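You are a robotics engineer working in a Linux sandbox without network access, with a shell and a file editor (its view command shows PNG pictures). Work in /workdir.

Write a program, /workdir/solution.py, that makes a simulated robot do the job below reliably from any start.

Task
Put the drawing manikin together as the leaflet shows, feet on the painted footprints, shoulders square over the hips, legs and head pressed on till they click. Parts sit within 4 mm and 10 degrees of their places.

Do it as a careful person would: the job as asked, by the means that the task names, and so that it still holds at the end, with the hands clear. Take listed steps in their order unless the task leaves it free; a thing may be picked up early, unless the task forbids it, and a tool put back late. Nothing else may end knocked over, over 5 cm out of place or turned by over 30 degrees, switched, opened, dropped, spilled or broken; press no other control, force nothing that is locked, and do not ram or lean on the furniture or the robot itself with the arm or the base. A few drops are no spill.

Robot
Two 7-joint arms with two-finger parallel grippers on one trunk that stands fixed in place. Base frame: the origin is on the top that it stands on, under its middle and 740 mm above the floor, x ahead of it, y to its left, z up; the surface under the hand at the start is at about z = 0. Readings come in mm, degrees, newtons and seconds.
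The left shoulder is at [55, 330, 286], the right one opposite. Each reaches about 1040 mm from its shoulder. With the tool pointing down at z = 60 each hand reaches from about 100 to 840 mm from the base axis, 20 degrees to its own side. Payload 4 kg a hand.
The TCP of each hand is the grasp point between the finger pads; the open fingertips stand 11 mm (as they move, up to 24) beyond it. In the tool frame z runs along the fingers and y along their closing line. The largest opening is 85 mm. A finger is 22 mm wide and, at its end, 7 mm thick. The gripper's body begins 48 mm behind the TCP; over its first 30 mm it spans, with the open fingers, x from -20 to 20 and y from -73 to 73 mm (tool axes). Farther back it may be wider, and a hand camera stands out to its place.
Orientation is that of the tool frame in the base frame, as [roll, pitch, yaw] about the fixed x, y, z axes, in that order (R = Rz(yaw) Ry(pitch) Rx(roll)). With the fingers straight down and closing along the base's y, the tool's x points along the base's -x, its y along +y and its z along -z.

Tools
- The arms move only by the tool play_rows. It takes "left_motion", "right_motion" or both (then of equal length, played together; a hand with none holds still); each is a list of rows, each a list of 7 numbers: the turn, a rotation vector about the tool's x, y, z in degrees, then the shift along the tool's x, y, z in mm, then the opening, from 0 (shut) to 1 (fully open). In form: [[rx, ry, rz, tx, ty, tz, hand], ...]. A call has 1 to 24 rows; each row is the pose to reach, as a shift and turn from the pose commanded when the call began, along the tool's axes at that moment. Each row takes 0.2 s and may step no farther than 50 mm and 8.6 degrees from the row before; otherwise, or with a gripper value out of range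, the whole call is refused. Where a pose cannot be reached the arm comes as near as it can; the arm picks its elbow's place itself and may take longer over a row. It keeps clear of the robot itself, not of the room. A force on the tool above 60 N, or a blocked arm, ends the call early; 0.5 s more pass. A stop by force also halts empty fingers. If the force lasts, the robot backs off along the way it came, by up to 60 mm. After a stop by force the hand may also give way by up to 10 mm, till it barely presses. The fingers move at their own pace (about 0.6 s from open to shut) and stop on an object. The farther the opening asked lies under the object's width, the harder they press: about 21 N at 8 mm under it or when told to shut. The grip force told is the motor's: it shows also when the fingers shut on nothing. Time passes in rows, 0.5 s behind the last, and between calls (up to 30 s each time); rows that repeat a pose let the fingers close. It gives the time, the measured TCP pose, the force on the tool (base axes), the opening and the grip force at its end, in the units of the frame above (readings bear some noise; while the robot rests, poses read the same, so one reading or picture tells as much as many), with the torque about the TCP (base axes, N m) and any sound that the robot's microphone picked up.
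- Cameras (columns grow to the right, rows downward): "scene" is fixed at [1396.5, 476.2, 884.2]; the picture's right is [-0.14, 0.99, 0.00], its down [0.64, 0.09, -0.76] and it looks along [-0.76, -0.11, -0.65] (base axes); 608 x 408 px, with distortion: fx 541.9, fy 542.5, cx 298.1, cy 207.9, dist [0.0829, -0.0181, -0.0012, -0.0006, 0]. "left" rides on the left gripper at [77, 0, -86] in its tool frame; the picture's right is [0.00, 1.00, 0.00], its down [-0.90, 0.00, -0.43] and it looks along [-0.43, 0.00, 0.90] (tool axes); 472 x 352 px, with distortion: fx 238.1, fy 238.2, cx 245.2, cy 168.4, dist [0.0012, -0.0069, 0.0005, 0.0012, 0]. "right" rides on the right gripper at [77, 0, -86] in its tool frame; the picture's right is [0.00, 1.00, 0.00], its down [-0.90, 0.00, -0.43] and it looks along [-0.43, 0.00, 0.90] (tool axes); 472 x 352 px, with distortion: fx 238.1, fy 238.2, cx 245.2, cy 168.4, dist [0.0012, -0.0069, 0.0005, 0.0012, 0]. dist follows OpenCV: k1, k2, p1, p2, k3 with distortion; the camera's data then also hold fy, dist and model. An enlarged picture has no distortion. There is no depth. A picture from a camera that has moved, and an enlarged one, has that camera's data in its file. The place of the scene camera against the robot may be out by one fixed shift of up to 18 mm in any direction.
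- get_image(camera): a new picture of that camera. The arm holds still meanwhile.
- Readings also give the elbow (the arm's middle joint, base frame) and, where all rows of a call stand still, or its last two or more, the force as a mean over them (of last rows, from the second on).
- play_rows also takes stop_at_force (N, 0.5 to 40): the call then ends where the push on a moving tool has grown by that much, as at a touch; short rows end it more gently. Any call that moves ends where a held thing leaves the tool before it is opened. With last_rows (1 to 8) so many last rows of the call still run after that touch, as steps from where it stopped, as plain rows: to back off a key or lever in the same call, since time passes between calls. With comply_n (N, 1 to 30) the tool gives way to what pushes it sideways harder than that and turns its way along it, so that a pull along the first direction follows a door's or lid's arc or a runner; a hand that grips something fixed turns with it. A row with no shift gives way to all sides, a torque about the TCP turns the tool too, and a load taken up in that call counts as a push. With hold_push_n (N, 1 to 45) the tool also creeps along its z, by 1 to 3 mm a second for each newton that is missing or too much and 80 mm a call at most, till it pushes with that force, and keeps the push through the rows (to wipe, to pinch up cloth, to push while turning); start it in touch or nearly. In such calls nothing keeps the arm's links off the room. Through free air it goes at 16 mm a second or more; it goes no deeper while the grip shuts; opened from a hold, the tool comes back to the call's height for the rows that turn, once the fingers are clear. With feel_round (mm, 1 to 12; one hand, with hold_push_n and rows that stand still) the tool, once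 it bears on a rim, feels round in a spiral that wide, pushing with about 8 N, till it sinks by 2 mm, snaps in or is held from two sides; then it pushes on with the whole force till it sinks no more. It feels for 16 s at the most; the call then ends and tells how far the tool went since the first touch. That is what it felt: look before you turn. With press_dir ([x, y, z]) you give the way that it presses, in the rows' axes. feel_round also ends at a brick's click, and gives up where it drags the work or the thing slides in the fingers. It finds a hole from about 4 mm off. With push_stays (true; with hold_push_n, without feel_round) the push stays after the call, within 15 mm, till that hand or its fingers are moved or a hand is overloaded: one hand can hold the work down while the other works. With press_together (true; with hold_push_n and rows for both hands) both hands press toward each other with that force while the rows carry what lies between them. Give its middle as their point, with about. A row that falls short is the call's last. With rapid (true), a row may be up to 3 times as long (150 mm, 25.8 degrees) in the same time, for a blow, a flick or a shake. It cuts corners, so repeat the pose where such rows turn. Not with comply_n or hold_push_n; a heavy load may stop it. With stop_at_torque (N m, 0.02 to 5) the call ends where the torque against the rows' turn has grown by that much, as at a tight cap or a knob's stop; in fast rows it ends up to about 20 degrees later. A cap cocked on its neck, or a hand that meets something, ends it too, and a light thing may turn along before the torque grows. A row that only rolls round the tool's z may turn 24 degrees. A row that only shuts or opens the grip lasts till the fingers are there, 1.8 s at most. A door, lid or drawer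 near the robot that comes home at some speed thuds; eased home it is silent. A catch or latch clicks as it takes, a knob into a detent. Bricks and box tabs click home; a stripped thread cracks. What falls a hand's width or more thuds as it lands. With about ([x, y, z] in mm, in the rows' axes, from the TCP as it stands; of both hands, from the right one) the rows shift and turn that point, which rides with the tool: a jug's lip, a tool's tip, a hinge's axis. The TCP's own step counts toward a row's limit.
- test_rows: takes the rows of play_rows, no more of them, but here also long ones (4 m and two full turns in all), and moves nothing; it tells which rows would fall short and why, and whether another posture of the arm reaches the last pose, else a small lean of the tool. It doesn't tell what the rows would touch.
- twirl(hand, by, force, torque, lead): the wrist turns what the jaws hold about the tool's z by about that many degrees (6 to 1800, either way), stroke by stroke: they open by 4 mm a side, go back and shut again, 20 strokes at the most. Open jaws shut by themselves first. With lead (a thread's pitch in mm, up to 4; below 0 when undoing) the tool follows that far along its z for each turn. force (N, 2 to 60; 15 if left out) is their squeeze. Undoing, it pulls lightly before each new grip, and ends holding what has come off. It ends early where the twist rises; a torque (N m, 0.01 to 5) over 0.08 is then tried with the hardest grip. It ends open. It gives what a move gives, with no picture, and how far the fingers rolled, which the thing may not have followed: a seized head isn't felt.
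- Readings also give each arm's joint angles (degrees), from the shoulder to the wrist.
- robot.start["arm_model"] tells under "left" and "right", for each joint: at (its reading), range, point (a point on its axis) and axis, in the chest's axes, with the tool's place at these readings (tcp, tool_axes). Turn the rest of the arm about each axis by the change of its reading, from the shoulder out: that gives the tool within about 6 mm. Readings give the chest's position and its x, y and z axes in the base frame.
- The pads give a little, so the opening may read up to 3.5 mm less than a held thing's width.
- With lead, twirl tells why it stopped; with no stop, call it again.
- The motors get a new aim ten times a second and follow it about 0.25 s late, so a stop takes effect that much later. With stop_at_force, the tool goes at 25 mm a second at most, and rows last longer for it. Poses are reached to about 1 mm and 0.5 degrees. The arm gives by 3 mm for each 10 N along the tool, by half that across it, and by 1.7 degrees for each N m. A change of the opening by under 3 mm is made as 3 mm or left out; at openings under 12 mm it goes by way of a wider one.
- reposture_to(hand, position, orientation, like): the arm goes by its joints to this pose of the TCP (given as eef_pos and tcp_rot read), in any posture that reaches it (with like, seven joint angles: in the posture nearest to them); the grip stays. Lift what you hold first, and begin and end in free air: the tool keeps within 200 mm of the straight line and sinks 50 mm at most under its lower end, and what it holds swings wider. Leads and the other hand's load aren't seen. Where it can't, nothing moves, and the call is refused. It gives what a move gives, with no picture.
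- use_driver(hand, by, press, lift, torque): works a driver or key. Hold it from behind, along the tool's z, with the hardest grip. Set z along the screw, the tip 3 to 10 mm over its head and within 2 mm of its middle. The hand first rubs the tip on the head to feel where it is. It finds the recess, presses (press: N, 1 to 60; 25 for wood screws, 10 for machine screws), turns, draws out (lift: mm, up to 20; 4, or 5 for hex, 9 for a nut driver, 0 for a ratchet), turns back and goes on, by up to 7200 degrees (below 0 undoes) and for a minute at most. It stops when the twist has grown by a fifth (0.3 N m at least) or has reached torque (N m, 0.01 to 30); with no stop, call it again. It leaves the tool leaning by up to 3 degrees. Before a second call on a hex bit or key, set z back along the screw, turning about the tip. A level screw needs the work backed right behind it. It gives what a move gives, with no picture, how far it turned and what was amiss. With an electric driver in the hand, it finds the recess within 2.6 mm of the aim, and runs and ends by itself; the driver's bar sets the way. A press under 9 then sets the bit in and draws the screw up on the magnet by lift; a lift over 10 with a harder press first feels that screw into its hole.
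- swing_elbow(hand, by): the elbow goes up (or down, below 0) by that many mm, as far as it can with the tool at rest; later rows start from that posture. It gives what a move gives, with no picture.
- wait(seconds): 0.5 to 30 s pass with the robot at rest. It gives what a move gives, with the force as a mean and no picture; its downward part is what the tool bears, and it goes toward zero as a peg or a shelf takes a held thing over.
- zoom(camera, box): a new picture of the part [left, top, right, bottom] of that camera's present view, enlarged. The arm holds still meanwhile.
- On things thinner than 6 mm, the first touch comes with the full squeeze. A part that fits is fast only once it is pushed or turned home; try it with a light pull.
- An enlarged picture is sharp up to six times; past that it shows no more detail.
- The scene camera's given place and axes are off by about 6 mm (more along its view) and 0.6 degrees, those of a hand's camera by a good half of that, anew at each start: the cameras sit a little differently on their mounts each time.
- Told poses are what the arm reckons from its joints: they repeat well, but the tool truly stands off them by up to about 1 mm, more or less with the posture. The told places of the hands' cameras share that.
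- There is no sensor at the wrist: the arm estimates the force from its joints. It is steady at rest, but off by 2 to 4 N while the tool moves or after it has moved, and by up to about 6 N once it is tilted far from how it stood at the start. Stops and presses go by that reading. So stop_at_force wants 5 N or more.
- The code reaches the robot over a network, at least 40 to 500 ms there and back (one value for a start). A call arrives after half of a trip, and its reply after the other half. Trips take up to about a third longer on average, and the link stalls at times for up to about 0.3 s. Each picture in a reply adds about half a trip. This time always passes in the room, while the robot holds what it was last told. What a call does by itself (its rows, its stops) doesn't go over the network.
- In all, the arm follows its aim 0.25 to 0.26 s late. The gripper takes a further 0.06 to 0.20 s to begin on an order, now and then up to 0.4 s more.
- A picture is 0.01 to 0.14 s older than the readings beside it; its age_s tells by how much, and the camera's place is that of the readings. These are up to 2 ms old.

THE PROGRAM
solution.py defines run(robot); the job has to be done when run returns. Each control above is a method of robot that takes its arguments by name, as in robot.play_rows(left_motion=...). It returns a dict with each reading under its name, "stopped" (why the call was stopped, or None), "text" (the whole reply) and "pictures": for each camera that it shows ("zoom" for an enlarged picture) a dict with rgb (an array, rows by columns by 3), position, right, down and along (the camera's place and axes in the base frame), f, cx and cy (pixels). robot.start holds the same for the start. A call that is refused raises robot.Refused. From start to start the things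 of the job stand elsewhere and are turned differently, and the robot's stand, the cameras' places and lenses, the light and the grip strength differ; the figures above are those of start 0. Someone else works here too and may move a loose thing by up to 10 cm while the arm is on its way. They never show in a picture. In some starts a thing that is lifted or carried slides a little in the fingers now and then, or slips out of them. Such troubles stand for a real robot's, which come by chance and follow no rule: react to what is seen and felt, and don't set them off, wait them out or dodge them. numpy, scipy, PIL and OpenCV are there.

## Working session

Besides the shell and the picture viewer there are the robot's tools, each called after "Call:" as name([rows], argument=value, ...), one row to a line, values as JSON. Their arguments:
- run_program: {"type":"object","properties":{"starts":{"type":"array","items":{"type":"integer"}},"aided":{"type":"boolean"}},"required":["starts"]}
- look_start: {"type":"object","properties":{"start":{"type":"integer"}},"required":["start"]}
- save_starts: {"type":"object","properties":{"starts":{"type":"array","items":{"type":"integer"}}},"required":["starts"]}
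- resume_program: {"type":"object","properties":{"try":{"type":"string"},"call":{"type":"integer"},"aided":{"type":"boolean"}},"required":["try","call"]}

Start 0 reads:
clock: 0.0
left_eef_pos: [276.9, 366.6, 281.3]
left_tcp_rot: [-179.8, 0.0, -179.9]
left_contact_force: [0.0, 0.0, 0.0]
left_ft_torque: [0.0, 0.0, 0.0]
left_grip_width: 85.1
left_gripper_force: 0.1
left_joint angles: [-91.3, -23.4, -54.0, 119.3, -19.4, 75.9, -135.4]
left_elbow: [56.1, 158.1, 670.0]
right_eef_pos: [372.9, 51.0, 333.1]
right_tcp_rot: [179.9, -0.1, 180.0]
right_contact_force: [0.0, 0.0, 0.0]
right_ft_torque: [0.0, 0.0, 0.0]
right_grip_width: 85.1
right_gripper_force: 0.1
right_joint angles: [53.4, 25.1, 5.1, 69.3, -2.3, 85.6, 131.3]
right_elbow: [171.0, -188.9, 667.2]
chest position: [-0.1, -0.2, 285.9]
chest axes: [[1.0, 0.0002, 0.0], [-0.0002, 1.0, 0.0], [0.0, 0.0, 1.0]]
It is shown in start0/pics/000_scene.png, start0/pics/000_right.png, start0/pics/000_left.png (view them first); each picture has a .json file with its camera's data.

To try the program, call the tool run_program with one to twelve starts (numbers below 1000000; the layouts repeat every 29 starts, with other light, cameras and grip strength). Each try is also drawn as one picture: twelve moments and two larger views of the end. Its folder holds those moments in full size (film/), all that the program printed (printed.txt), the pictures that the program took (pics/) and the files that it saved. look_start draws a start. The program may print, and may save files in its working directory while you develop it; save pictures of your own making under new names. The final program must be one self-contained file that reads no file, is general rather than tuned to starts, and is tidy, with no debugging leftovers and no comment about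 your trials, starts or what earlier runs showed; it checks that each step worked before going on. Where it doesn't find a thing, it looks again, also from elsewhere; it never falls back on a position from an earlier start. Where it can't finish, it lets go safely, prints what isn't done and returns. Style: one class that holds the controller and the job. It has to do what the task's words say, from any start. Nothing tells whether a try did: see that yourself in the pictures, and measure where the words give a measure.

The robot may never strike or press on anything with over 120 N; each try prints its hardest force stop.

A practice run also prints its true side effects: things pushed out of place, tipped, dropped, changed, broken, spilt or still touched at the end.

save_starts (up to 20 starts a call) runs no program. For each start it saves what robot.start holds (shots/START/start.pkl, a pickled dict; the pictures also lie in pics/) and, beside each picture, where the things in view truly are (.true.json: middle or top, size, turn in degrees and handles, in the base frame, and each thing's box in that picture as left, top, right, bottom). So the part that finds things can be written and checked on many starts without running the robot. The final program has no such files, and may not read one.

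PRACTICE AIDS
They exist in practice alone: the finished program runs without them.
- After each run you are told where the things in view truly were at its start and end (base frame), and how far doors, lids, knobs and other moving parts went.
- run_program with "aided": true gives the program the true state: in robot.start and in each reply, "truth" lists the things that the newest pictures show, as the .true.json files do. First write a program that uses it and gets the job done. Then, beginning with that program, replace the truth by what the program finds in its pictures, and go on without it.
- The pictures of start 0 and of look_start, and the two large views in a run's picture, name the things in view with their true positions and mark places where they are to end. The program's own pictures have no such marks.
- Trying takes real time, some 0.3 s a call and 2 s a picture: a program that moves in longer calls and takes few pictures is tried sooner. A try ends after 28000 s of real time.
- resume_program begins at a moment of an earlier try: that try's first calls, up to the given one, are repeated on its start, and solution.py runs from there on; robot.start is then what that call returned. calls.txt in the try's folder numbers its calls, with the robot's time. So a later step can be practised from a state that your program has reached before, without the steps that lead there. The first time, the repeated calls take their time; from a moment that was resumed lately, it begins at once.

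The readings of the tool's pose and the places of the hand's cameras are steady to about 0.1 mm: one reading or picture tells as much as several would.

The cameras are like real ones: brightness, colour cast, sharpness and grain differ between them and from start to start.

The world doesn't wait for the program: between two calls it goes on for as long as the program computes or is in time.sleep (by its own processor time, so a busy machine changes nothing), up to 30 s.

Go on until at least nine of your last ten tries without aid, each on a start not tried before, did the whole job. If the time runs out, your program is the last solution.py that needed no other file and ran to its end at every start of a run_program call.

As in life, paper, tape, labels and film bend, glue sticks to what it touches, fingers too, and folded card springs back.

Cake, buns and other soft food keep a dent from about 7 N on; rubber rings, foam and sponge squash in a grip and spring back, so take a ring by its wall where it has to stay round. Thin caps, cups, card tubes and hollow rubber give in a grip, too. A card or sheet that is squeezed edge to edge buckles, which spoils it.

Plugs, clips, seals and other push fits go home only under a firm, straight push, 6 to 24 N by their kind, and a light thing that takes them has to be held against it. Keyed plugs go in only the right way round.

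```bash
cd /workdir; ls -laR . | head -50; cat start0/pics/*.json; nproc; free -g; python3 -c "import cv2, numpy, scipy; print(cv2.__version__, numpy.__version__, scipy.__version__)"
```

```text
.:
total 16
drwxr-xr-x  4 agent agent 4096 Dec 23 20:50 .
drwxr-xr-x 22 root  root  4096 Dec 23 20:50 ..
drwxr-xr-x  2 agent agent 4096 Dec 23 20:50 pics
drwxr-xr-x  3 agent agent 4096 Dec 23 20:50 start0

./pics:
total 8
drwxr-xr-x 2 agent agent 4096 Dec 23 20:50 .
drwxr-xr-x 4 agent agent 4096 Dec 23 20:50 ..

./start0:
total 12
drwxr-xr-x 3 agent agent 4096 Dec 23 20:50 .
drwxr-xr-x 4 agent agent 4096 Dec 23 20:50 ..
drwxr-xr-x 2 agent agent 4096 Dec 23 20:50 pics

./start0/pics:
total 792
drwxr-xr-x 2 agent agent   4096 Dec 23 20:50 .
drwxr-xr-x 3 agent agent   4096 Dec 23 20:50 ..
-rw-r--r-- 1 agent agent    272 Jan  1  1970 000_left.json
-rw-r--r-- 1 agent agent 246756 Jan  1  1970 000_left.png
-rw-r--r-- 1 agent agent    269 Jan  1  1970 000_right.json
-rw-r--r-- 1 agent agent 207294 Jan  1  1970 000_right.png
-rw-r--r-- 1 agent agent    275 Jan  1  1970 000_scene.json
-rw-r--r-- 1 agent agent 329967 Jan  1  1970 000_scene.png
{"position": [199.5, 366.7, 366.2], "right": [-0.0002, 1.0, -0.0024], "down": [0.9033, 0.0012, 0.4289], "along": [0.4289, -0.0021, -0.9033], "f": 238.1, "cx": 245.2, "cy": 168.4, "fy": 238.2, "dist": [0.0012, -0.0069, 0.0005, 0.0012, 0], "model": "radial", "age_s": 0.114}{"position": [296.7, 51.4, 420.0], "right": [0.0012, 1.0, 0.0024], "down": [0.9034, -0.0021, 0.4289], "along": [0.4289, 0.0016, -0.9034], "f": 238.1, "cx": 245.2, "cy": 168.4, "fy": 238.2, "dist": [0.0012, -0.0069, 0.0005, 0.0012, 0], "model": "radial", "age_s": 0.131}{"position": [1396.5, 476.2, 884.2], "right": [-0.1379, 0.9904, 0.0], "down": [0.6411, 0.0893, -0.7623], "along": [-0.755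, -0.1051, -0.6473], "f": 541.9, "cx": 298.1, "cy": 207.9, "fy": 542.5, "dist": [0.0829, -0.0181, -0.0012, -0.0006, 0], "model": "radial", "age_s": 0.106}2
               total        used        free      shared  buff/cache   available
Mem:               3           0           3           0           0           3
Swap:              0           0           0
4.12.0 2.3.5 1.16.1
```

View /workdir/start0/pics/000_scene.png

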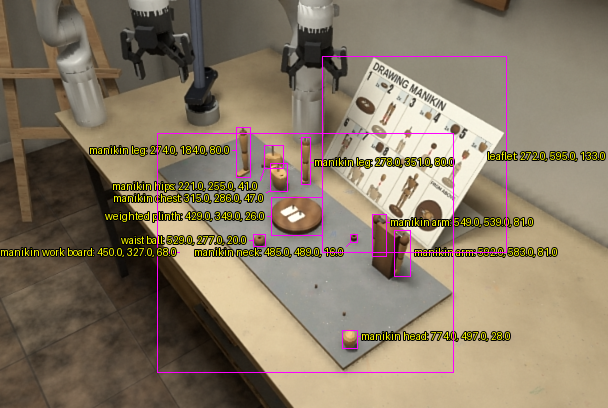

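View /workdir/start0/pics/000_right.png

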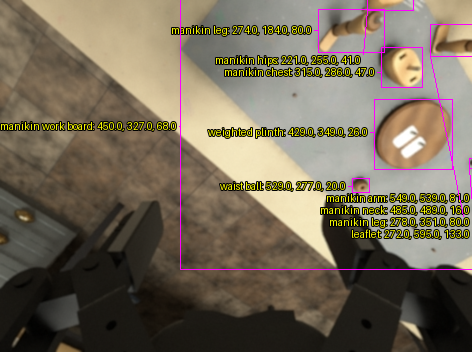

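View /workdir/start0/pics/000_left.png

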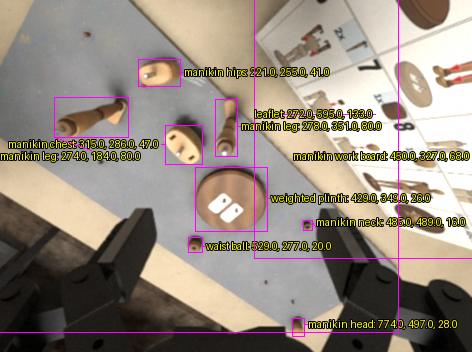

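Call:
save_starts(starts=[0,1,2,3,4,5,6,7,8,9,10,11,12,13,14,15,16,17,18,19])

```text
shots/0: start.pkl, pics/000_scene.true.json, pics/000_right.true.json, pics/000_left.true.json
shots/1: start.pkl, pics/000_scene.true.json, pics/000_right.true.json, pics/000_left.true.json
shots/2: start.pkl, pics/000_scene.true.json, pics/000_right.true.json, pics/000_left.true.json
shots/3: start.pkl, pics/000_scene.true.json, pics/000_right.true.json, pics/000_left.true.json
shots/4: start.pkl, pics/000_scene.true.json, pics/000_right.true.json, pics/000_left.true.json
shots/5: start.pkl, pics/000_scene.true.json, pics/000_right.true.json, pics/000_left.true.json
shots/6: start.pkl, pics/000_scene.true.json, pics/000_right.true.json, pics/000_left.true.json
shots/7: start.pkl, pics/000_scene.true.json, pics/000_right.true.json, pics/000_left.true.json
shots/8: start.pkl, pics/000_scene.true.json, pics/000_right.true.json, pics/000_left.true.json
shots/9: start.pkl, pics/000_scene.true.json, pics/000_right.true.json, pics/000_left.true.json
shots/10: start.pkl, pics/000_scene.true.json, pics/000_right.true.json, pics/000_left.true.json
shots/11: start.pkl, pics/000_scene.true.json, pics/000_right.true.json, pics/000_left.true.json
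shots/12: start.pkl, pics/000_scene.true.json, pics/000_right.true.json, pics/000_left.true.json
shots/13: start.pkl, pics/000_scene.true.json, pics/000_right.true.json, pics/000_left.true.json
shots/14: start.pkl, pics/000_scene.true.json, pics/000_right.true.json, pics/000_left.true.json
shots/15: start.pkl, pics/000_scene.true.json, pics/000_right.true.json, pics/000_left.true.json
shots/16: start.pkl, pics/000_scene.true.json, pics/000_right.true.json, pics/000_left.true.json
shots/17: start.pkl, pics/000_scene.true.json, pics/000_right.true.json, pics/000_left.true.json
shots/18: start.pkl, pics/000_scene.true.json, pics/000_right.true.json, pics/000_left.true.json
shots/19: start.pkl, pics/000_scene.true.json, pics/000_right.true.json, pics/000_left.true.json
```

```bash
cd /workdir; ls -R shots | head -40; cat shots/0/pics/*scene.true.json
```

```text
shots:
0
1
10
11
12
13
14
15
16
17
18
19
2
3
4
5
6
7
8
9

shots/0:
pics
start.pkl

shots/0/pics:
000_left.json
000_left.png
000_left.true.json
000_right.json
000_right.png
000_right.true.json
000_scene.json
000_scene.png
000_scene.true.json

shots/1:
pics
start.pkl
{"time_s": 0.0, "things": [{"name": "manikin hips", "centre": [221.0, 255.0, 41.0], "size": [54.0, 32.0, 62.0], "yaw": -79.0, "tilt": 0, "foot_top_z": [10.0, 72.0], "box": [264, 145, 283, 168]}, {"name": "waist ball", "centre": [529.0, 277.0, 20.0], "size": [28.0, 28.0, 20.0], "yaw": -59.0, "tilt": 0, "foot_top_z": [10.0, 30.0], "box": [253, 234, 265, 246]}, {"name": "manikin chest", "centre": [315.0, 286.0, 47.0], "size": [57.0, 34.0, 73.0], "yaw": 38.0, "tilt": 0, "foot_top_z": [10.0, 83.0], "box": [270, 163, 287, 191]}, {"name": "manikin arm", "centre": [549.0, 539.0, 81.0], "size": [32.0, 19.0, 118.0], "yaw": -135.0, "tilt": 3, "foot_top_z": [22.0, 141.0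], "box": [372, 214, 386, 256]}, {"name": "manikin arm", "centre": [592.0, 583.0, 81.0], "size": [32.0, 19.0, 118.0], "yaw": 45.0, "tilt": 3, "foot_top_z": [22.0, 141.0], "box": [394, 230, 410, 276]}, {"name": "manikin neck", "centre": [485.0, 489.0, 16.0], "size": [15.0, 15.0, 12.0], "yaw": 166.0, "tilt": 0, "foot_top_z": [10.0, 22.0], "box": [350, 234, 357, 242]}, {"name": "manikin leg", "centre": [278.0, 351.0, 80.0], "size": [23.0, 42.0, 139.0], "yaw": -88.0, "tilt": 0, "foot_top_z": [10.0, 149.0], "box": [301, 137, 310, 184]}, {"name": "manikin leg", "centre": [274.0, 184.0, 80.0], "size": [23.0, 42.0, 139.0], "yaw": 55.0, "tilt": 0, "foot_top_z": [10.0, 149.0], "box": [236, 127, 250, 177]}, {"name": "manikin head", "centre": [774.0, 497.0, 28.0], "size": [27.0, 27.0, 36.0], "yaw": 158.0, "tilt": 0, "foot_top_z": [10.0, 47.0], "box": [342, 330, 357, 348]}, {"name": "leaflet", "centre": [272.0, 595.0, 133.0], "size": [420.0, 193.0, 265.0], "yaw": 41.0, "tilt": 0, "foot_top_z": [0.0, 265.0], "box": [322, 56, 506, 252]}, {"name": "weighted plinth", "centre": [429.0, 349.0, 26.0], "size": [124.0, 124.0, 32.0], "yaw": 45.0, "tilt": 0, "foot_top_z": [10.0, 42.0], "box": [271, 197, 322, 235]}, {"name": "manikin work board", "centre": [450.0, 327.0, 68.0], "size": [760.0, 300.0, 135.0], "yaw": 45.0, "tilt": 0, "foot_top_z": [0.0, 135.0], "box": [157, 133, 453, 372]}]}
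```

```bash
cd /workdir; python3 -c "
import pickle, numpy as np
s=pickle.load(open('shots/0/start.pkl','rb'))
for k,v in s.items():
    if k=='pictures':
        for c,p in v.items(): print(c,{a:(b.shape if hasattr(b,'shape') and b.size>20 else b) for a,b in p.items()})
    else: print(k, v)
"
python3 -c "
from PIL import Image
for b in range(2):
    W=Image.new('RGB',(608*3,408*4))
    for i in range(10):
        W.paste(Image.open(f'/workdir/shots/{b*10+i}/pics/000_scene.png'),((i%3)*608,(i//3)*408))
    W.save(f'/tmp/sc{b}.png')
"
```

```text
stopped None
text clock: 0.0
left_eef_pos: [276.9, 366.6, 281.3]
left_tcp_rot: [-179.8, 0.0, -179.9]
left_contact_force: [0.0, 0.0, 0.0]
left_ft_torque: [0.0, 0.0, 0.0]
left_grip_width: 85.1
left_gripper_force: 0.1
left_joint angles: [-91.3, -23.4, -54.0, 119.3, -19.4, 75.9, -135.4]
left_elbow: [56.1, 158.1, 670.0]
right_eef_pos: [372.9, 51.0, 333.1]
right_tcp_rot: [179.9, -0.1, 180.0]
right_contact_force: [0.0, 0.0, 0.0]
right_ft_torque: [0.0, 0.0, 0.0]
right_grip_width: 85.1
right_gripper_force: 0.1
right_joint angles: [53.4, 25.1, 5.1, 69.3, -2.3, 85.6, 131.3]
right_elbow: [171.0, -188.9, 667.2]
chest position: [-0.1, -0.2, 285.9]
chest axes: [[1.0, 0.0002, 0.0], [-0.0002, 1.0, 0.0], [0.0, 0.0, 1.0]]
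clock 0.0
left_eef_pos [276.9, 366.6, 281.3]
left_tcp_rot [-179.8, 0.0, -179.9]
left_contact_force [0.0, 0.0, 0.0]
left_ft_torque [0.0, 0.0, 0.0]
left_grip_width 85.1
left_gripper_force 0.1
left_joint angles [-91.3, -23.4, -54.0, 119.3, -19.4, 75.9, -135.4]
left_elbow [56.1, 158.1, 670.0]
right_eef_pos [372.9, 51.0, 333.1]
right_tcp_rot [179.9, -0.1, 180.0]
right_contact_force [0.0, 0.0, 0.0]
right_ft_torque [0.0, 0.0, 0.0]
right_grip_width 85.1
right_gripper_force 0.1
right_joint angles [53.4, 25.1, 5.1, 69.3, -2.3, 85.6, 131.3]
right_elbow [171.0, -188.9, 667.2]
chest position [-0.1, -0.2, 285.9]
chest axes [[1.0, 0.0002, 0.0], [-0.0002, 1.0, 0.0], [0.0, 0.0, 1.0]]
scene {'position': array([1396.5,  476.2,  884.2]), 'right': array([-0.1379,  0.9904,  0.    ]), 'down': array([ 0.6411,  0.0893, -0.7623]), 'along': array([-0.755 , -0.1051, -0.6473]), 'f': 541.9, 'cx': 298.1, 'cy': 207.9, 'fy': 542.5, 'dist': array([ 0.0829, -0.0181, -0.0012, -0.0006,  0.    ]), 'model': 'radial', 'age_s': 0.106, 'rgb': (408, 608, 3)}
right {'position': array([296.7,  51.4, 420. ]), 'right': array([0.0012, 1.    , 0.0024]), 'down': array([ 0.9034, -0.0021,  0.4289]), 'along': array([ 0.4289,  0.0016, -0.9034]), 'f': 238.1, 'cx': 245.2, 'cy': 168.4, 'fy': 238.2, 'dist': array([ 0.0012, -0.0069,  0.0005,  0.0012,  0.    ]), 'model': 'radial', 'age_s': 0.131, 'rgb': (352, 472, 3)}
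left {'position': array([199.5, 366.7, 366.2]), 'right': array([-2.0e-04,  1.0e+00, -2.4e-03]), 'down': array([0.9033, 0.0012, 0.4289]), 'along': array([ 0.4289, -0.0021, -0.9033]), 'f': 238.1, 'cx': 245.2, 'cy': 168.4, 'fy': 238.2, 'dist': array([ 0.0012, -0.0069,  0.0005,  0.0012,  0.    ]), 'model': 'radial', 'age_s': 0.114, 'rgb': (352, 472, 3)}
arm_model {'left': {'at': [-91.34, -23.36, -54.02, 119.25, -19.42, 75.94, -135.44], 'range': [[-175.0, 175.0], [-126.0, 126.0], [-175.0, 175.0], [2.0, 145.0], [-175.0, 175.0], [-117.0, 117.0], [-175.0, 175.0]], 'point': [[60.0, 330.0, -128.3], [54.6, 329.9, 0.0], [50.2, 246.3, 193.2], [56.0, 158.3, 384.2], [203.7, 295.5, 331.1], [277.0, 367.5, 305.1], [277.0, 366.8, 137.6]], 'axis': [[0.0, 0.0, -1.0], [-0.9997, -0.0233, 0.0], [0.0092, -0.3965, 0.918], [-0.6047, 0.729, 0.3209], [0.6903, 0.6806, -0.2453], [-0.7024, 0.7118, -0.0015], [-0.0008, -0.0029, -1.0]], 'slides': [False, False, False, False, False, False, False], 'tcp': [276.9, 366.4, -4.4], 'tool_axes': [[-1.0, -0.001, 0.0008], [-0.001, 1.0, -0.0029], [-0.0008, -0.0029, -1.0]]}, 'right': {'at': [53.42, 25.11, 5.09, 69.29, -2.27, 85.64, 131.34], 'range': [[-175.0, 175.0], [-126.0, 126.0], [-175.0, 175.0], [2.0, 145.0], [-175.0, 175.0], [-117.0, 117.0], [-175.0, 175.0]], 'point': [[60.0, -330.0, -128.3], [64.3, -333.2, 0.0], [122.6, -265.3, 190.5], [171.0, -189.4, 380.8], [303.5, -29.2, 364.9], [373.2, 50.2, 357.0], [372.9, 50.6, 189.5]], 'axis': [[0.0, 0.0, 1.0], [-0.8031, 0.5959, 0.0], [-0.2528, -0.3408, -0.9055], [-0.7521, 0.658, -0.0376], [-0.6588, -0.7486, 0.0751], [-0.7506, 0.6607, 0.0019], [0.0009, -0.0019, 1.0]], 'slides': [False, False, False, False, False, False, False], 'tcp': [372.8, 50.9, 47.5], 'tool_axes': [[-1.0, 0.0003, 0.0009], [0.0003, 1.0, 0.0019], [-0.0009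, 0.0019, -1.0]]}}
```

View /tmp/sc0.png

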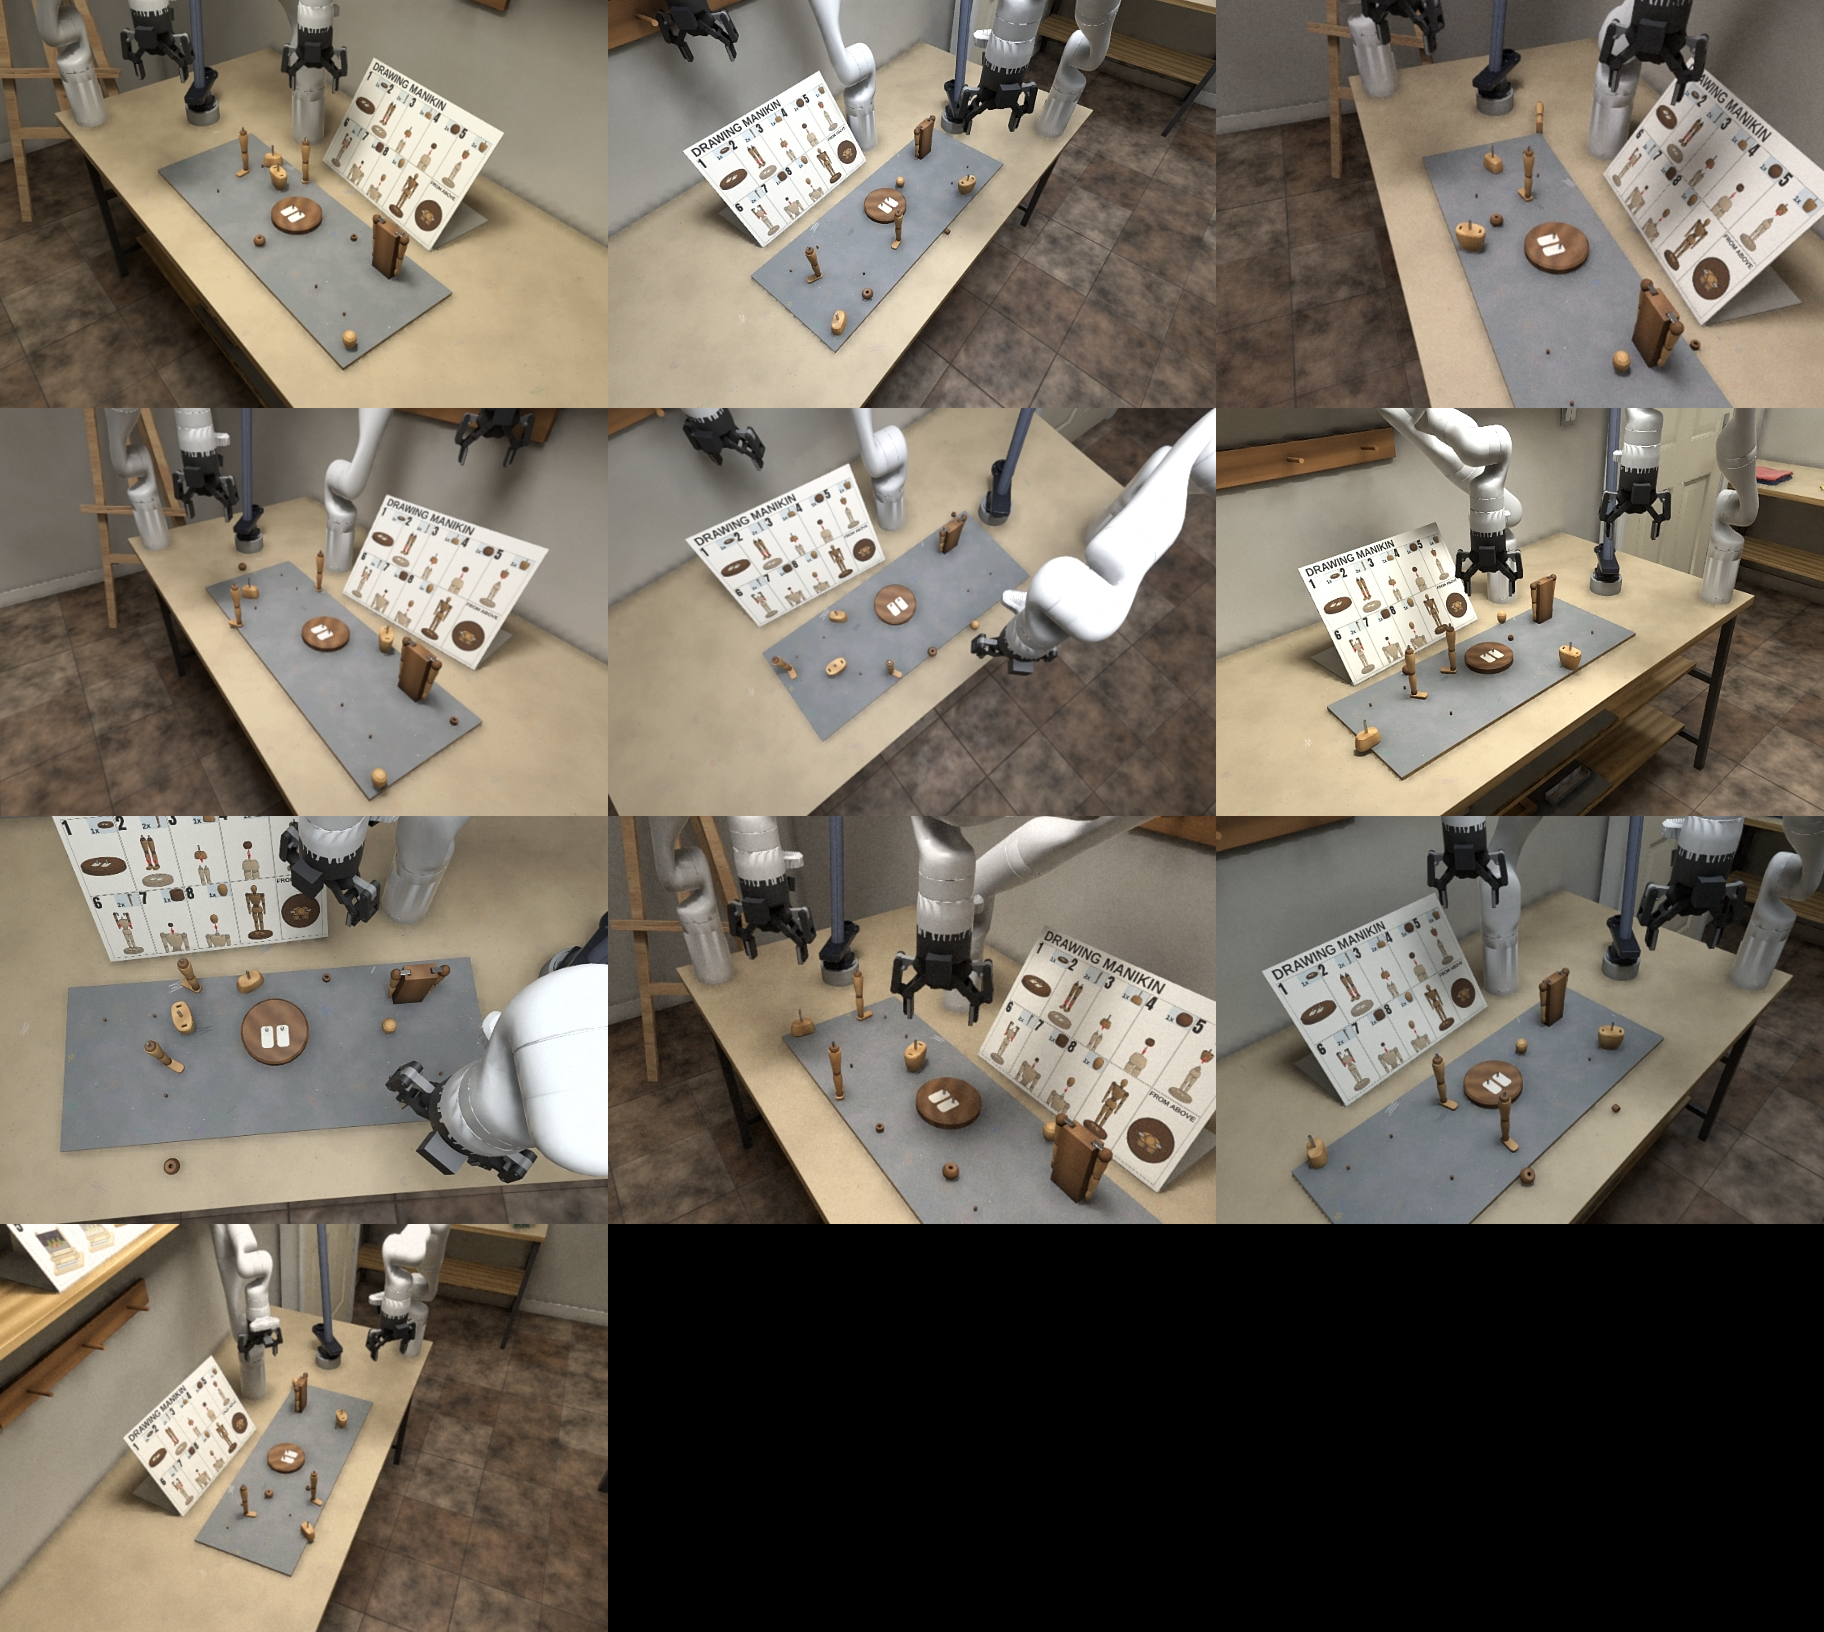

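Call:
save_starts(starts=[20,21,22,23,24,25,26,27,28])

```text
shots/20: start.pkl, pics/000_scene.true.json, pics/000_right.true.json, pics/000_left.true.json
shots/21: start.pkl, pics/000_scene.true.json, pics/000_right.true.json, pics/000_left.true.json
shots/22: start.pkl, pics/000_scene.true.json, pics/000_right.true.json, pics/000_left.true.json
shots/23: start.pkl, pics/000_scene.true.json, pics/000_right.true.json, pics/000_left.true.json
shots/24: start.pkl, pics/000_scene.true.json, pics/000_right.true.json, pics/000_left.true.json
shots/25: start.pkl, pics/000_scene.true.json, pics/000_right.true.json, pics/000_left.true.json
shots/26: start.pkl, pics/000_scene.true.json, pics/000_right.true.json, pics/000_left.true.json
shots/27: start.pkl, pics/000_scene.true.json, pics/000_right.true.json, pics/000_left.true.json
shots/28: start.pkl, pics/000_scene.true.json, pics/000_right.true.json, pics/000_left.true.json
```

```bash
cd /workdir; cat > /tmp/tab.py <<'E'
import json,pickle,numpy as np
for i in range(29):
    T={}
    L=[]
    for c in ['scene','left','right']:
        for t in json.load(open(f'shots/{i}/pics/000_{c}.true.json'))['things']:
            k=(t['name'],tuple(t['centre']))
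            if k not in T: T[k]=t; t['cams']=c[0]
            else: T[k]['cams']+=c[0]
    s=pickle.load(open(f'shots/{i}/start.pkl','rb'))
    print('==',i,'cam',s['pictures']['scene']['position'],'f',s['pictures']['scene']['f'],s['pictures']['left']['f'],s['pictures']['right']['f'],'L',s['left_eef_pos'],s['left_tcp_rot'],'R',s['right_eef_pos'],s['right_tcp_rot'])
    if i<4:
      for k in sorted(T):
        t=T[k]; print('   ',t['name'],t['centre'],t['size'],t['yaw'],t['tilt'],t['foot_top_z'],t['cams'])
    else:
      print('   ',' | '.join(f"{t['name'].split()[-1]} {int(t['centre'][0])},{int(t['centre'][1])},{int(t['foot_top_z'][0])} y{int(t['yaw'])}"+(f" T{t['tilt']}" if t['tilt'] not in(0,3) else '') for k,t in sorted(T.items())))
E
python3 /tmp/tab.py
```

```text
== 0 cam [1396.5  476.2  884.2] f 541.9 238.1 238.1 L [276.9, 366.6, 281.3] [-179.8, 0.0, -179.9] R [372.9, 51.0, 333.1] [179.9, -0.1, 180.0]
    leaflet [272.0, 595.0, 133.0] [420.0, 193.0, 265.0] 41.0 0 [0.0, 265.0] slr
    manikin arm [549.0, 539.0, 81.0] [32.0, 19.0, 118.0] -135.0 3 [22.0, 141.0] slr
    manikin arm [592.0, 583.0, 81.0] [32.0, 19.0, 118.0] 45.0 3 [22.0, 141.0] slr
    manikin chest [315.0, 286.0, 47.0] [57.0, 34.0, 73.0] 38.0 0 [10.0, 83.0] slr
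    manikin head [774.0, 497.0, 28.0] [27.0, 27.0, 36.0] 158.0 0 [10.0, 47.0] slr
    manikin hips [221.0, 255.0, 41.0] [54.0, 32.0, 62.0] -79.0 0 [10.0, 72.0] slr
    manikin leg [274.0, 184.0, 80.0] [23.0, 42.0, 139.0] 55.0 0 [10.0, 149.0] slr
    manikin leg [278.0, 351.0, 80.0] [23.0, 42.0, 139.0] -88.0 0 [10.0, 149.0] slr
    manikin neck [485.0, 489.0, 16.0] [15.0, 15.0, 12.0] 166.0 0 [10.0, 22.0] slr
    manikin work board [450.0, 327.0, 68.0] [760.0, 300.0, 135.0] 45.0 0 [0.0, 135.0] slr
    waist ball [529.0, 277.0, 20.0] [28.0, 28.0, 20.0] -59.0 0 [10.0, 30.0] slr
    weighted plinth [429.0, 349.0, 26.0] [124.0, 124.0, 32.0] 45.0 0 [10.0, 42.0] slr
== 1 cam [1021.7 -294.9  855.2] f 364.0 238.1 238.1 L [455.9, -60.1, 368.0] [180.0, 0.1, 180.0] R [164.2, -654.4, 379.6] [-179.8, 0.0, 179.9]
    leaflet [241.0, -538.0, 133.0] [420.0, 193.0, 265.0] 137.0 0 [0.0, 265.0] slr
    manikin arm [125.0, -115.0, 81.0] [32.0, 19.0, 118.0] 135.0 3 [22.0, 141.0] slr
    manikin arm [168.0, -158.0, 81.0] [32.0, 19.0, 118.0] -45.0 3 [22.0, 141.0] slr
    manikin chest [322.0, -31.0, 47.0] [57.0, 34.0, 73.0] -68.0 0 [10.0, 83.0] slr
    manikin head [282.0, -226.0, 28.0] [27.0, 27.0, 36.0] 34.0 0 [10.0, 47.0] slr
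    manikin hips [694.0, -409.0, 41.0] [54.0, 32.0, 62.0] -14.0 0 [10.0, 72.0] slr
    manikin leg [488.0, -256.0, 80.0] [23.0, 42.0, 139.0] 56.0 0 [10.0, 149.0] slr
    manikin leg [569.0, -470.0, 80.0] [23.0, 42.0, 139.0] 24.0 0 [10.0, 149.0] slr
    manikin neck [462.0, -111.0, 7.0] [15.0, 15.0, 12.0] -49.0 90 [-1.0, 16.0] slr
    manikin work board [380.0, -257.0, 68.0] [760.0, 300.0, 135.0] 135.0 0 [0.0, 135.0] slr
    waist ball [630.0, -341.0, 20.0] [28.0, 28.0, 20.0] -165.0 0 [10.0, 30.0] slr
    weighted plinth [359.0, -278.0, 26.0] [124.0, 124.0, 32.0] 135.0 0 [10.0, 42.0] slr
== 2 cam [1063.6  560.5  737.2] f 512.3 238.1 238.1 L [353.8, 443.8, 339.5] [179.9, -0.1, -179.8] R [375.4, 27.0, 339.6] [180.0, 0.0, -180.0]
    leaflet [257.0, 566.0, 133.0] [420.0, 193.0, 265.0] 41.0 0 [0.0, 265.0] slr
    manikin arm [549.0, 539.0, 81.0] [32.0, 19.0, 118.0] -135.0 3 [22.0, 141.0] slr
    manikin arm [592.0, 583.0, 81.0] [32.0, 19.0, 118.0] 45.0 3 [22.0, 141.0] slr
    manikin chest [492.0, 198.0, 47.0] [57.0, 34.0, 73.0] 101.0 0 [10.0, 83.0] slr
    manikin head [617.0, 530.0, 28.0] [27.0, 27.0, 36.0] -91.0 0 [10.0, 47.0] slr
    manikin hips [253.0, 123.0, 41.0] [54.0, 32.0, 62.0] 67.0 0 [10.0, 72.0] slr
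    manikin leg [11.0, 135.0, 20.0] [23.0, 42.0, 139.0] 113.0 89 [-2.0, 43.0] slr
    manikin leg [313.0, 231.0, 80.0] [23.0, 42.0, 139.0] -32.0 0 [10.0, 149.0] slr
    manikin neck [522.0, 627.0, 6.0] [15.0, 15.0, 12.0] 40.0 0 [0.0, 12.0] slr
    manikin work board [450.0, 327.0, 68.0] [760.0, 300.0, 135.0] 45.0 0 [0.0, 135.0] slr
    waist ball [413.0, 212.0, 20.0] [28.0, 28.0, 20.0] -159.0 0 [10.0, 30.0] slr
    weighted plinth [429.0, 349.0, 26.0] [124.0, 124.0, 32.0] 45.0 0 [10.0, 42.0] slr
== 3 cam [1166.3  434.6  663.8] f 378.9 238.1 238.1 L [173.4, 656.0, 387.0] [179.7, -0.1, 180.0] R [373.4, 48.5, 287.0] [179.9, 0.1, 180.0]
    leaflet [264.0, 591.0, 133.0] [420.0, 193.0, 265.0] 54.0 0 [0.0, 265.0] slr
    manikin arm [549.0, 539.0, 81.0] [32.0, 19.0, 118.0] -135.0 3 [22.0, 141.0] slr
    manikin arm [592.0, 583.0, 81.0] [32.0, 19.0, 118.0] 45.0 3 [22.0, 141.0] slr
    manikin chest [442.0, 499.0, 47.0] [57.0, 34.0, 73.0] 5.0 0 [10.0, 83.0] slr
    manikin head [795.0, 502.0, 28.0] [27.0, 27.0, 36.0] 128.0 0 [10.0, 47.0] slr
    manikin hips [300.0, 103.0, 41.0] [54.0, 32.0, 62.0] 89.0 0 [10.0, 72.0] slr
    manikin leg [222.0, 292.0, 80.0] [23.0, 42.0, 139.0] -67.0 0 [10.0, 149.0] slr
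    manikin leg [437.0, 108.0, 80.0] [23.0, 42.0, 139.0] -9.0 0 [10.0, 149.0] slr
    manikin neck [632.0, 644.0, 16.0] [15.0, 15.0, 12.0] -125.0 0 [10.0, 22.0] slr
    manikin work board [450.0, 327.0, 68.0] [760.0, 300.0, 135.0] 45.0 0 [0.0, 135.0] slr
    waist ball [150.0, 25.0, 10.0] [28.0, 28.0, 20.0] 99.0 180 [0.0, 20.0] slr
    weighted plinth [429.0, 349.0, 26.0] [124.0, 124.0, 32.0] 45.0 0 [10.0, 42.0] slr
== 4 cam [ 705.7 -214.1  989.3] f 353.6 238.1 238.1 L [542.8, -25.4, 293.8] [180.0, 0.0, -180.0] R [164.8, -654.0, 317.8] [-179.9, 0.0, 179.9]
    leaflet 262,-553,0 y128 | arm 125,-115,22 y135 | arm 168,-158,22 y-45 | chest 564,-410,10 y132 | head 395,-41,0 y-84 | hips 416,-437,10 y-85 | leg 558,-254,10 y164 | leg 586,-536,10 y126 | neck 23,-129,0 y-90 | board 380,-257,0 y135 | ball 487,-156,10 y92 | plinth 359,-278,10 y135
== 5 cam [1579.2 -253.7  782.8] f 541.9 238.1 238.1 L [458.9, -27.8, 360.7] [-179.9, 0.1, 179.9] R [499.0, -335.5, 244.4] [-180.0, 0.1, 180.0]
    leaflet 307,-604,0 y140 | arm 195,-185,22 y135 | arm 239,-229,22 y-45 | chest 456,-146,10 y55 | head 236,-324,10 y-44 | hips 735,-576,10 y137 | leg 481,-443,10 y-4 | leg 580,-502,10 y169 | neck 327,-296,10 y46 | board 450,-327,0 y135 | ball 486,-544,10 y100 | plinth 429,-349,10 y135
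== 6 cam [ 594.1 -131.7  955.3] f 531.7 238.1 238.1 L [455.4, -62.2, 367.6] [180.0, -0.1, 180.0] R [290.2, -355.8, 300.8] [-179.9, -0.1, -179.9]
    leaflet 305,-612,0 y138 | arm 195,-185,22 y135 | arm 239,-229,22 y-45 | chest 521,-484,10 y-122 | head 289,-196,10 y-169 | hips 387,-447,10 y-19 | leg 462,-527,10 y13 | leg 594,-448,10 y-168 | neck 287,-344,10 y-85 | board 451,-327,0 y135 | ball 721,-327,0 y-12 T180 | plinth 429,-348,10 y135
== 7 cam [1143.9  412.3  723. ] f 509.3 238.1 238.1 L [498.8, 335.7, 270.8] [180.0, 0.0, -180.0] R [375.6, 22.5, 271.2] [180.0, 0.0, -180.0]
    leaflet 333,609,0 y47 | arm 549,539,22 y-135 | arm 592,582,22 y45 | chest 334,267,10 y158 | head 474,533,10 y179 | hips 264,-5,10 y126 | leg 183,116,10 y-130 | leg 441,137,10 y-71 | neck 515,236,10 y-165 | board 450,327,0 y45 | ball 585,373,10 y86 | plinth 429,349,10 y45
== 8 cam [1123.9 -323.6  770.5] f 483.7 238.1 238.1 L [457.7, -41.4, 368.4] [-179.9, 0.0, -179.9] R [254.9, -382.6, 342.5] [-180.0, 0.0, -179.9]
    leaflet 246,-576,0 y138 | arm 195,-185,22 y135 | arm 239,-229,22 y-45 | chest 317,-86,10 y83 | head 328,-286,10 y23 | hips 586,-662,10 y22 | leg 477,-439,10 y150 | leg 574,-318,10 y130 | neck 492,-103,-1 y-56 T90 | board 451,-327,0 y135 | ball 641,-287,-4 y-89 T23 | plinth 429,-348,10 y135
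== 9 cam [1541.3 -758.4 1320.1] f 541.9 238.1 238.1 L [458.5, -33.2, 367.8] [180.0, 0.0, 180.0] R [168.4, -328.5, 244.6] [-180.0, -2.4, 0.0]
    leaflet 311,-612,0 y130 | arm 195,-185,22 y135 | arm 239,-229,22 y-45 | chest 351,-113,10 y-7 | head 98,-179,10 y29 | hips 718,-396,10 y9 | leg 592,-529,10 y146 | leg 625,-328,10 y124 | neck 569,-330,10 y-137 | board 450,-327,0 y135 | ball 547,-451,10 y-4 | plinth 429,-349,10 y135
== 10 cam [314.  408.4 616.6] f 395.5 238.1 238.1 L [452.5, -81.1, 331.4] [180.0, 0.0, -180.0] R [499.2, -335.4, 244.5] [-180.0, 0.1, 179.9]
    leaflet 311,-610,0 y142 | arm 195,-185,22 y135 | arm 239,-229,22 y-45 | chest 507,-114,-4 y-16 T85 | head 339,13,0 y-44 | hips 755,-462,10 y-169 | leg 758,-671,-3 y-50 T88 | leg 807,-639,-3 y133 T88 | neck 269,-299,10 y159 | board 450,-327,0 y135 | ball 559,-480,10 y-110 | plinth 429,-349,10 y135
== 11 cam [1240.8 -732.1  704.8] f 374.2 238.1 238.1 L [536.8, -84.4, 283.8] [180.0, 0.0, 180.0] R [365.9, -402.3, 296.2] [180.0, 0.1, -179.9]
    leaflet 275,-550,0 y134 | arm 195,-185,22 y135 | arm 239,-229,22 y-45 | chest 436,-150,10 y-60 | head 284,-271,10 y-71 | hips 663,-382,10 y128 | leg 595,-346,10 y-102 | leg 792,-651,-2 y-135 T89 | neck 501,-226,10 y-158 | board 451,-327,0 y135 | ball 705,-680,0 y-148 T180 | plinth 429,-348,10 y135
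== 12 cam [1257.4 -539.2  785.1] f 371.2 238.1 238.1 L [456.0, -59.5, 367.5] [-180.0, 0.0, -180.0] R [498.8, -335.7, 244.4] [180.0, 0.1, 180.0]
    leaflet 335,-609,0 y134 | arm 239,-229,22 y-45 | chest 461,-537,10 y-38 | head 173,-236,10 y131 | hips 730,-605,-3 y98 T24 | leg 631,-337,10 y108 | leg 845,-598,-2 y-136 T89 | neck 321,-311,10 y44 | board 450,-327,0 y135 | ball 464,-204,10 y-38 | plinth 429,-349,10 y135
== 13 cam [ 813.  -192.3 1014.8] f 440.7 238.1 238.1 L [459.9, -13.2, 368.1] [-179.9, 0.1, -179.9] R [249.0, -386.2, 347.8] [180.0, 0.1, -179.9]
    leaflet 336,-592,0 y134 | arm 195,-185,22 y135 | arm 239,-229,22 y-45 | chest 515,-440,10 y42 | head 533,-247,10 y88 | hips 734,-610,-2 y-147 T24 | leg 552,-508,10 y-95 | leg 828,-596,-3 y-44 T88 | neck 593,-314,10 y-170 | board 451,-327,0 y135 | ball 478,-522,10 y140 | plinth 429,-348,10 y135
== 14 cam [1120.4 -336.7  810.7] f 392.1 238.1 238.1 L [452.8, -79.5, 357.8] [180.0, 0.0, 180.0] R [255.8, -381.9, 331.5] [-180.0, 0.0, -180.0]
    leaflet 256,-563,0 y135 | arm 195,-185,22 y135 | arm 239,-229,22 y-45 | chest 586,-260,10 y7 | head 453,-101,0 y32 | hips 630,-650,10 y116 | leg 608,-525,10 y-16 | leg 756,-536,10 y-142 | neck 593,-347,10 y-55 | board 451,-327,0 y135 | ball 684,-418,10 y-85 | plinth 429,-348,10 y135
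== 15 cam [1003.4  358.1  829. ] f 496.8 238.1 238.1 L [168.4, 328.6, 244.0] [180.0, -2.3, 0.0] R [374.1, 43.5, 237.8] [180.0, 0.0, 180.0]
    leaflet 251,570,0 y38 | arm 549,539,22 y-135 | arm 592,582,22 y45 | chest 547,237,10 y71 | head 593,479,10 y94 | hips 282,350,10 y141 | leg 199,62,10 y118 | leg 461,170,10 y177 | neck 531,429,10 y27 | board 450,327,0 y45 | ball 323,12,10 y-135 | plinth 429,349,10 y45
== 16 cam [1156.4 -586.4  623. ] f 452.5 238.1 238.1 L [460.7, -7.3, 367.9] [-179.9, 0.1, -179.9] R [290.7, -356.1, 352.2] [-179.9, 0.1, -179.9]
    leaflet 289,-606,0 y131 | arm 195,-185,22 y135 | arm 239,-229,22 y-45 | chest 465,-218,10 y-75 | head 198,-120,10 y57 | hips 467,-505,10 y110 | leg 574,-312,10 y45 | leg 749,-294,-2 y-44 T89 | neck 351,-233,10 y97 | board 451,-327,0 y135 | ball 654,-247,0 y-10 T180 | plinth 429,-348,10 y135
== 17 cam [1018.4  225.5  843.1] f 445.6 238.1 238.1 L [499.0, 336.0, 301.9] [-180.0, 0.1, -180.0] R [373.6, 45.8, 301.1] [-180.0, 0.0, -179.9]
    leaflet 315,598,0 y41 | arm 549,539,22 y-135 | arm 592,583,22 y45 | chest 581,296,10 y95 | head 720,387,10 y173 | hips 202,226,10 y103 | leg 157,128,10 y30 | leg 348,271,10 y174 | neck 474,217,10 y-75 | board 450,327,0 y45 | ball 240,-22,0 y-79 | plinth 429,349,10 y45
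== 18 cam [ 599.6 -144.2 1049.4] f 437.2 238.1 238.1 L [457.0, -50.9, 367.6] [-180.0, 0.0, 180.0] R [279.0, -365.1, 287.6] [-180.0, 0.0, -179.9]
    leaflet 258,-573,0 y132 | arm 195,-185,22 y135 | arm 239,-229,22 y-45 | chest 553,-252,10 y-32 | head 192,-83,10 y135 | hips 567,-652,10 y-128 | leg 484,-463,10 y111 | leg 725,-446,10 y-69 | neck 321,-208,10 y-146 | board 451,-327,0 y135 | ball 543,-520,10 y-177 | plinth 429,-348,10 y135
== 19 cam [321.7 373.6 715.7] f 538.1 238.1 238.1 L [458.1, -41.9, 368.3] [-180.0, 0.1, 180.0] R [256.0, -382.2, 305.9] [-180.0, 0.1, -180.0]
    leaflet 282,-601,0 y146 | arm 195,-185,22 y135 | arm 239,-229,22 y-45 | chest 274,-187,10 y136 | head 131,-197,10 y-137 | hips 756,-437,10 y91 | leg 485,-436,10 y109 | leg 648,-539,10 y94 | neck 523,-269,10 y131 | board 451,-327,0 y135 | ball 589,-446,10 y-3 | plinth 429,-348,10 y135
== 20 cam [1674.4 -200.9 1365. ] f 541.9 238.1 238.1 L [540.7, -47.2, 284.4] [179.9, -0.1, -180.0] R [499.4, -335.4, 244.7] [179.8, 0.0, 179.8]
    leaflet 310,-580,0 y138 | arm 195,-185,22 y135 | arm 239,-229,22 y-45 | chest 288,-312,10 y63 | head 331,-170,10 y46 | hips 746,-378,-3 y-72 T32 | leg 711,-486,10 y-173 | leg 762,-537,10 y-128 | board 450,-327,0 y135 | ball 584,-337,10 y-70 | plinth 429,-349,10 y135
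== 21 cam [1082.9  390.6  873.5] f 504.3 238.1 238.1 L [168.4, 328.7, 244.1] [180.0, -2.4, 0.0] R [376.1, 17.5, 312.5] [-180.0, 0.0, 180.0]
    leaflet 233,562,0 y40 | arm 549,539,22 y-135 | arm 592,583,22 y45 | chest 563,283,10 y-18 | head 674,572,10 y115 | hips 230,146,10 y23 | leg 366,14,0 y-32 | leg 381,231,10 y141 | neck 651,299,0 y79 | board 450,327,0 y45 | ball 316,284,10 y165 | plinth 429,349,10 y45
== 22 cam [1126.8  242.7 1153.2] f 541.9 238.1 238.1 L [355.2, 443.0, 390.3] [-180.0, 0.1, 179.9] R [373.5, 43.4, 344.6] [179.9, -0.1, 180.0]
    leaflet 282,542,0 y43 | arm 549,539,22 y-135 | arm 592,583,22 y45 | chest 513,422,10 y-103 | head 573,364,10 y-164 | hips 244,128,10 y-89 | leg 150,233,10 y152 | leg 262,-17,10 y-12 | neck 639,358,10 y-137 | board 450,327,0 y45 | ball 342,240,10 y65 | plinth 429,349,10 y45
== 23 cam [1006.3  476.5  782.7] f 479.0 238.1 238.1 L [168.4, 328.6, 244.2] [-180.0, -2.4, 0.0] R [369.7, 69.9, 237.9] [-180.0, 0.0, 180.0]
    leaflet 276,587,0 y36 | arm 549,539,22 y-135 | arm 592,583,22 y45 | chest 262,185,10 y-53 | head 592,236,0 y-152 | hips 339,208,10 y48 | leg 172,90,10 y-85 | leg 201,-68,-3 y49 T88 | neck 627,562,10 y119 | board 450,327,0 y45 | ball 378,98,10 y-114 | plinth 429,349,10 y45
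== 24 cam [1274.8 -287.2  680.5] f 403.7 238.1 238.1 L [451.9, -81.8, 328.4] [180.0, 0.0, 180.0] R [301.6, -347.1, 317.9] [180.0, 0.0, -179.9]
    leaflet 256,-522,0 y135 | arm 195,-185,22 y135 | arm 239,-229,22 y-45 | chest 339,-292,10 y79 | head 212,-48,10 y-45 | hips 788,-454,10 y-76 | leg 632,-682,10 y47 | leg 817,-342,-3 y46 T89 | neck 145,-183,10 y56 | board 451,-327,0 y135 | ball 492,-161,10 y-45 | plinth 429,-348,10 y135
== 25 cam [545.2 782.7 771.3] f 541.9 238.1 238.1 L [456.9, -49.5, 364.0] [-180.0, 0.0, 180.0] R [252.8, -383.7, 285.8] [-180.0, 0.0, -180.0]
    leaflet 267,-584,0 y132 | arm 195,-185,22 y135 | arm 239,-229,22 y-45 | chest 563,-584,10 y112 | head 154,-241,10 y-113 | hips 401,-469,10 y94 | leg 711,-560,10 y25 | leg 778,-328,-3 y-134 T89 | neck 392,-68,10 y-109 | board 451,-327,0 y135 | ball 490,-199,10 y140 | plinth 429,-348,10 y135
== 26 cam [455.4 688.4 837.1] f 541.9 238.1 238.1 L [458.1, -39.0, 366.5] [-180.0, 0.0, 180.0] R [499.0, -335.8, 244.5] [-180.0, 0.1, 179.9]
    leaflet 228,-560,0 y129 | arm 195,-185,22 y135 | arm 239,-229,22 y-45 | chest 668,-349,10 y-98 | head 328,-98,10 y55 | hips 716,-564,10 y-172 | leg 605,-459,10 y155 | leg 665,-650,10 y119 | neck 549,-199,0 y87 | board 450,-327,0 y135 | ball 464,-450,10 y-49 | plinth 429,-349,10 y135
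== 27 cam [ 59.9 267.8 617. ] f 389.0 238.1 238.1 L [456.6, -55.7, 368.0] [-179.9, 0.1, 180.0] R [168.3, -328.4, 243.9] [-179.9, -2.2, -0.2]
    leaflet 257,-569,0 y146 | arm 195,-185,22 y135 | arm 239,-229,22 y-45 | chest 612,-382,10 y-96 | head 305,-6,10 y67 | hips 637,-565,10 y116 | leg 561,-640,10 y-4 | leg 698,-447,10 y-3 | neck 336,-292,10 y-98 | board 450,-327,0 y135 | ball 448,-143,10 y88 | plinth 429,-349,10 y135
== 28 cam [1075.5  239.1  820.8] f 480.1 238.1 238.1 L [378.6, 434.5, 322.0] [-180.0, 0.0, 180.0] R [374.5, 39.5, 316.2] [180.0, 0.0, 180.0]
    leaflet 278,536,0 y45 | arm 549,539,22 y-135 | arm 592,583,22 y45 | chest 568,253,10 y156 | head 710,448,10 y-44 | hips 274,228,10 y-32 | leg 157,245,10 y-53 | leg 397,191,10 y67 | neck 473,547,10 y-23 | board 450,327,0 y45 | ball 313,165,10 y30 | plinth 429,349,10 y45
```

```bash
cd /workdir; cat > solution.py <<'E'
import numpy as np
from PIL import Image
def run(robot):
    def z(cam, box, name):
        r = robot.zoom(camera=cam, box=box)
        p = r['pictures']['zoom']
        Image.fromarray(p['rgb']).save(name+'.png')
        print(name, p['rgb'].shape, {k:v for k,v in p.items() if k!='rgb'}, r['clock'] if 'clock' in r else r.keys())
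        return r
    r=z('scene',[55,0,335,150],'leaf')
    print(r['text'])
    z('scene',[55,0,195,90],'leaf1')
    z('scene',[180,0,320,90],'leaf2')
    z('scene',[75,60,215,150],'leaf3')
    z('scene',[200,55,340,145],'leaf4')
    z('scene',[225,175,325,255],'plinth')
    z('scene',[375,130,465,200],'rack')
    z('scene',[130,130,280,270],'parts')
    print(robot.start.keys())
E
```

```text
(no output)
```

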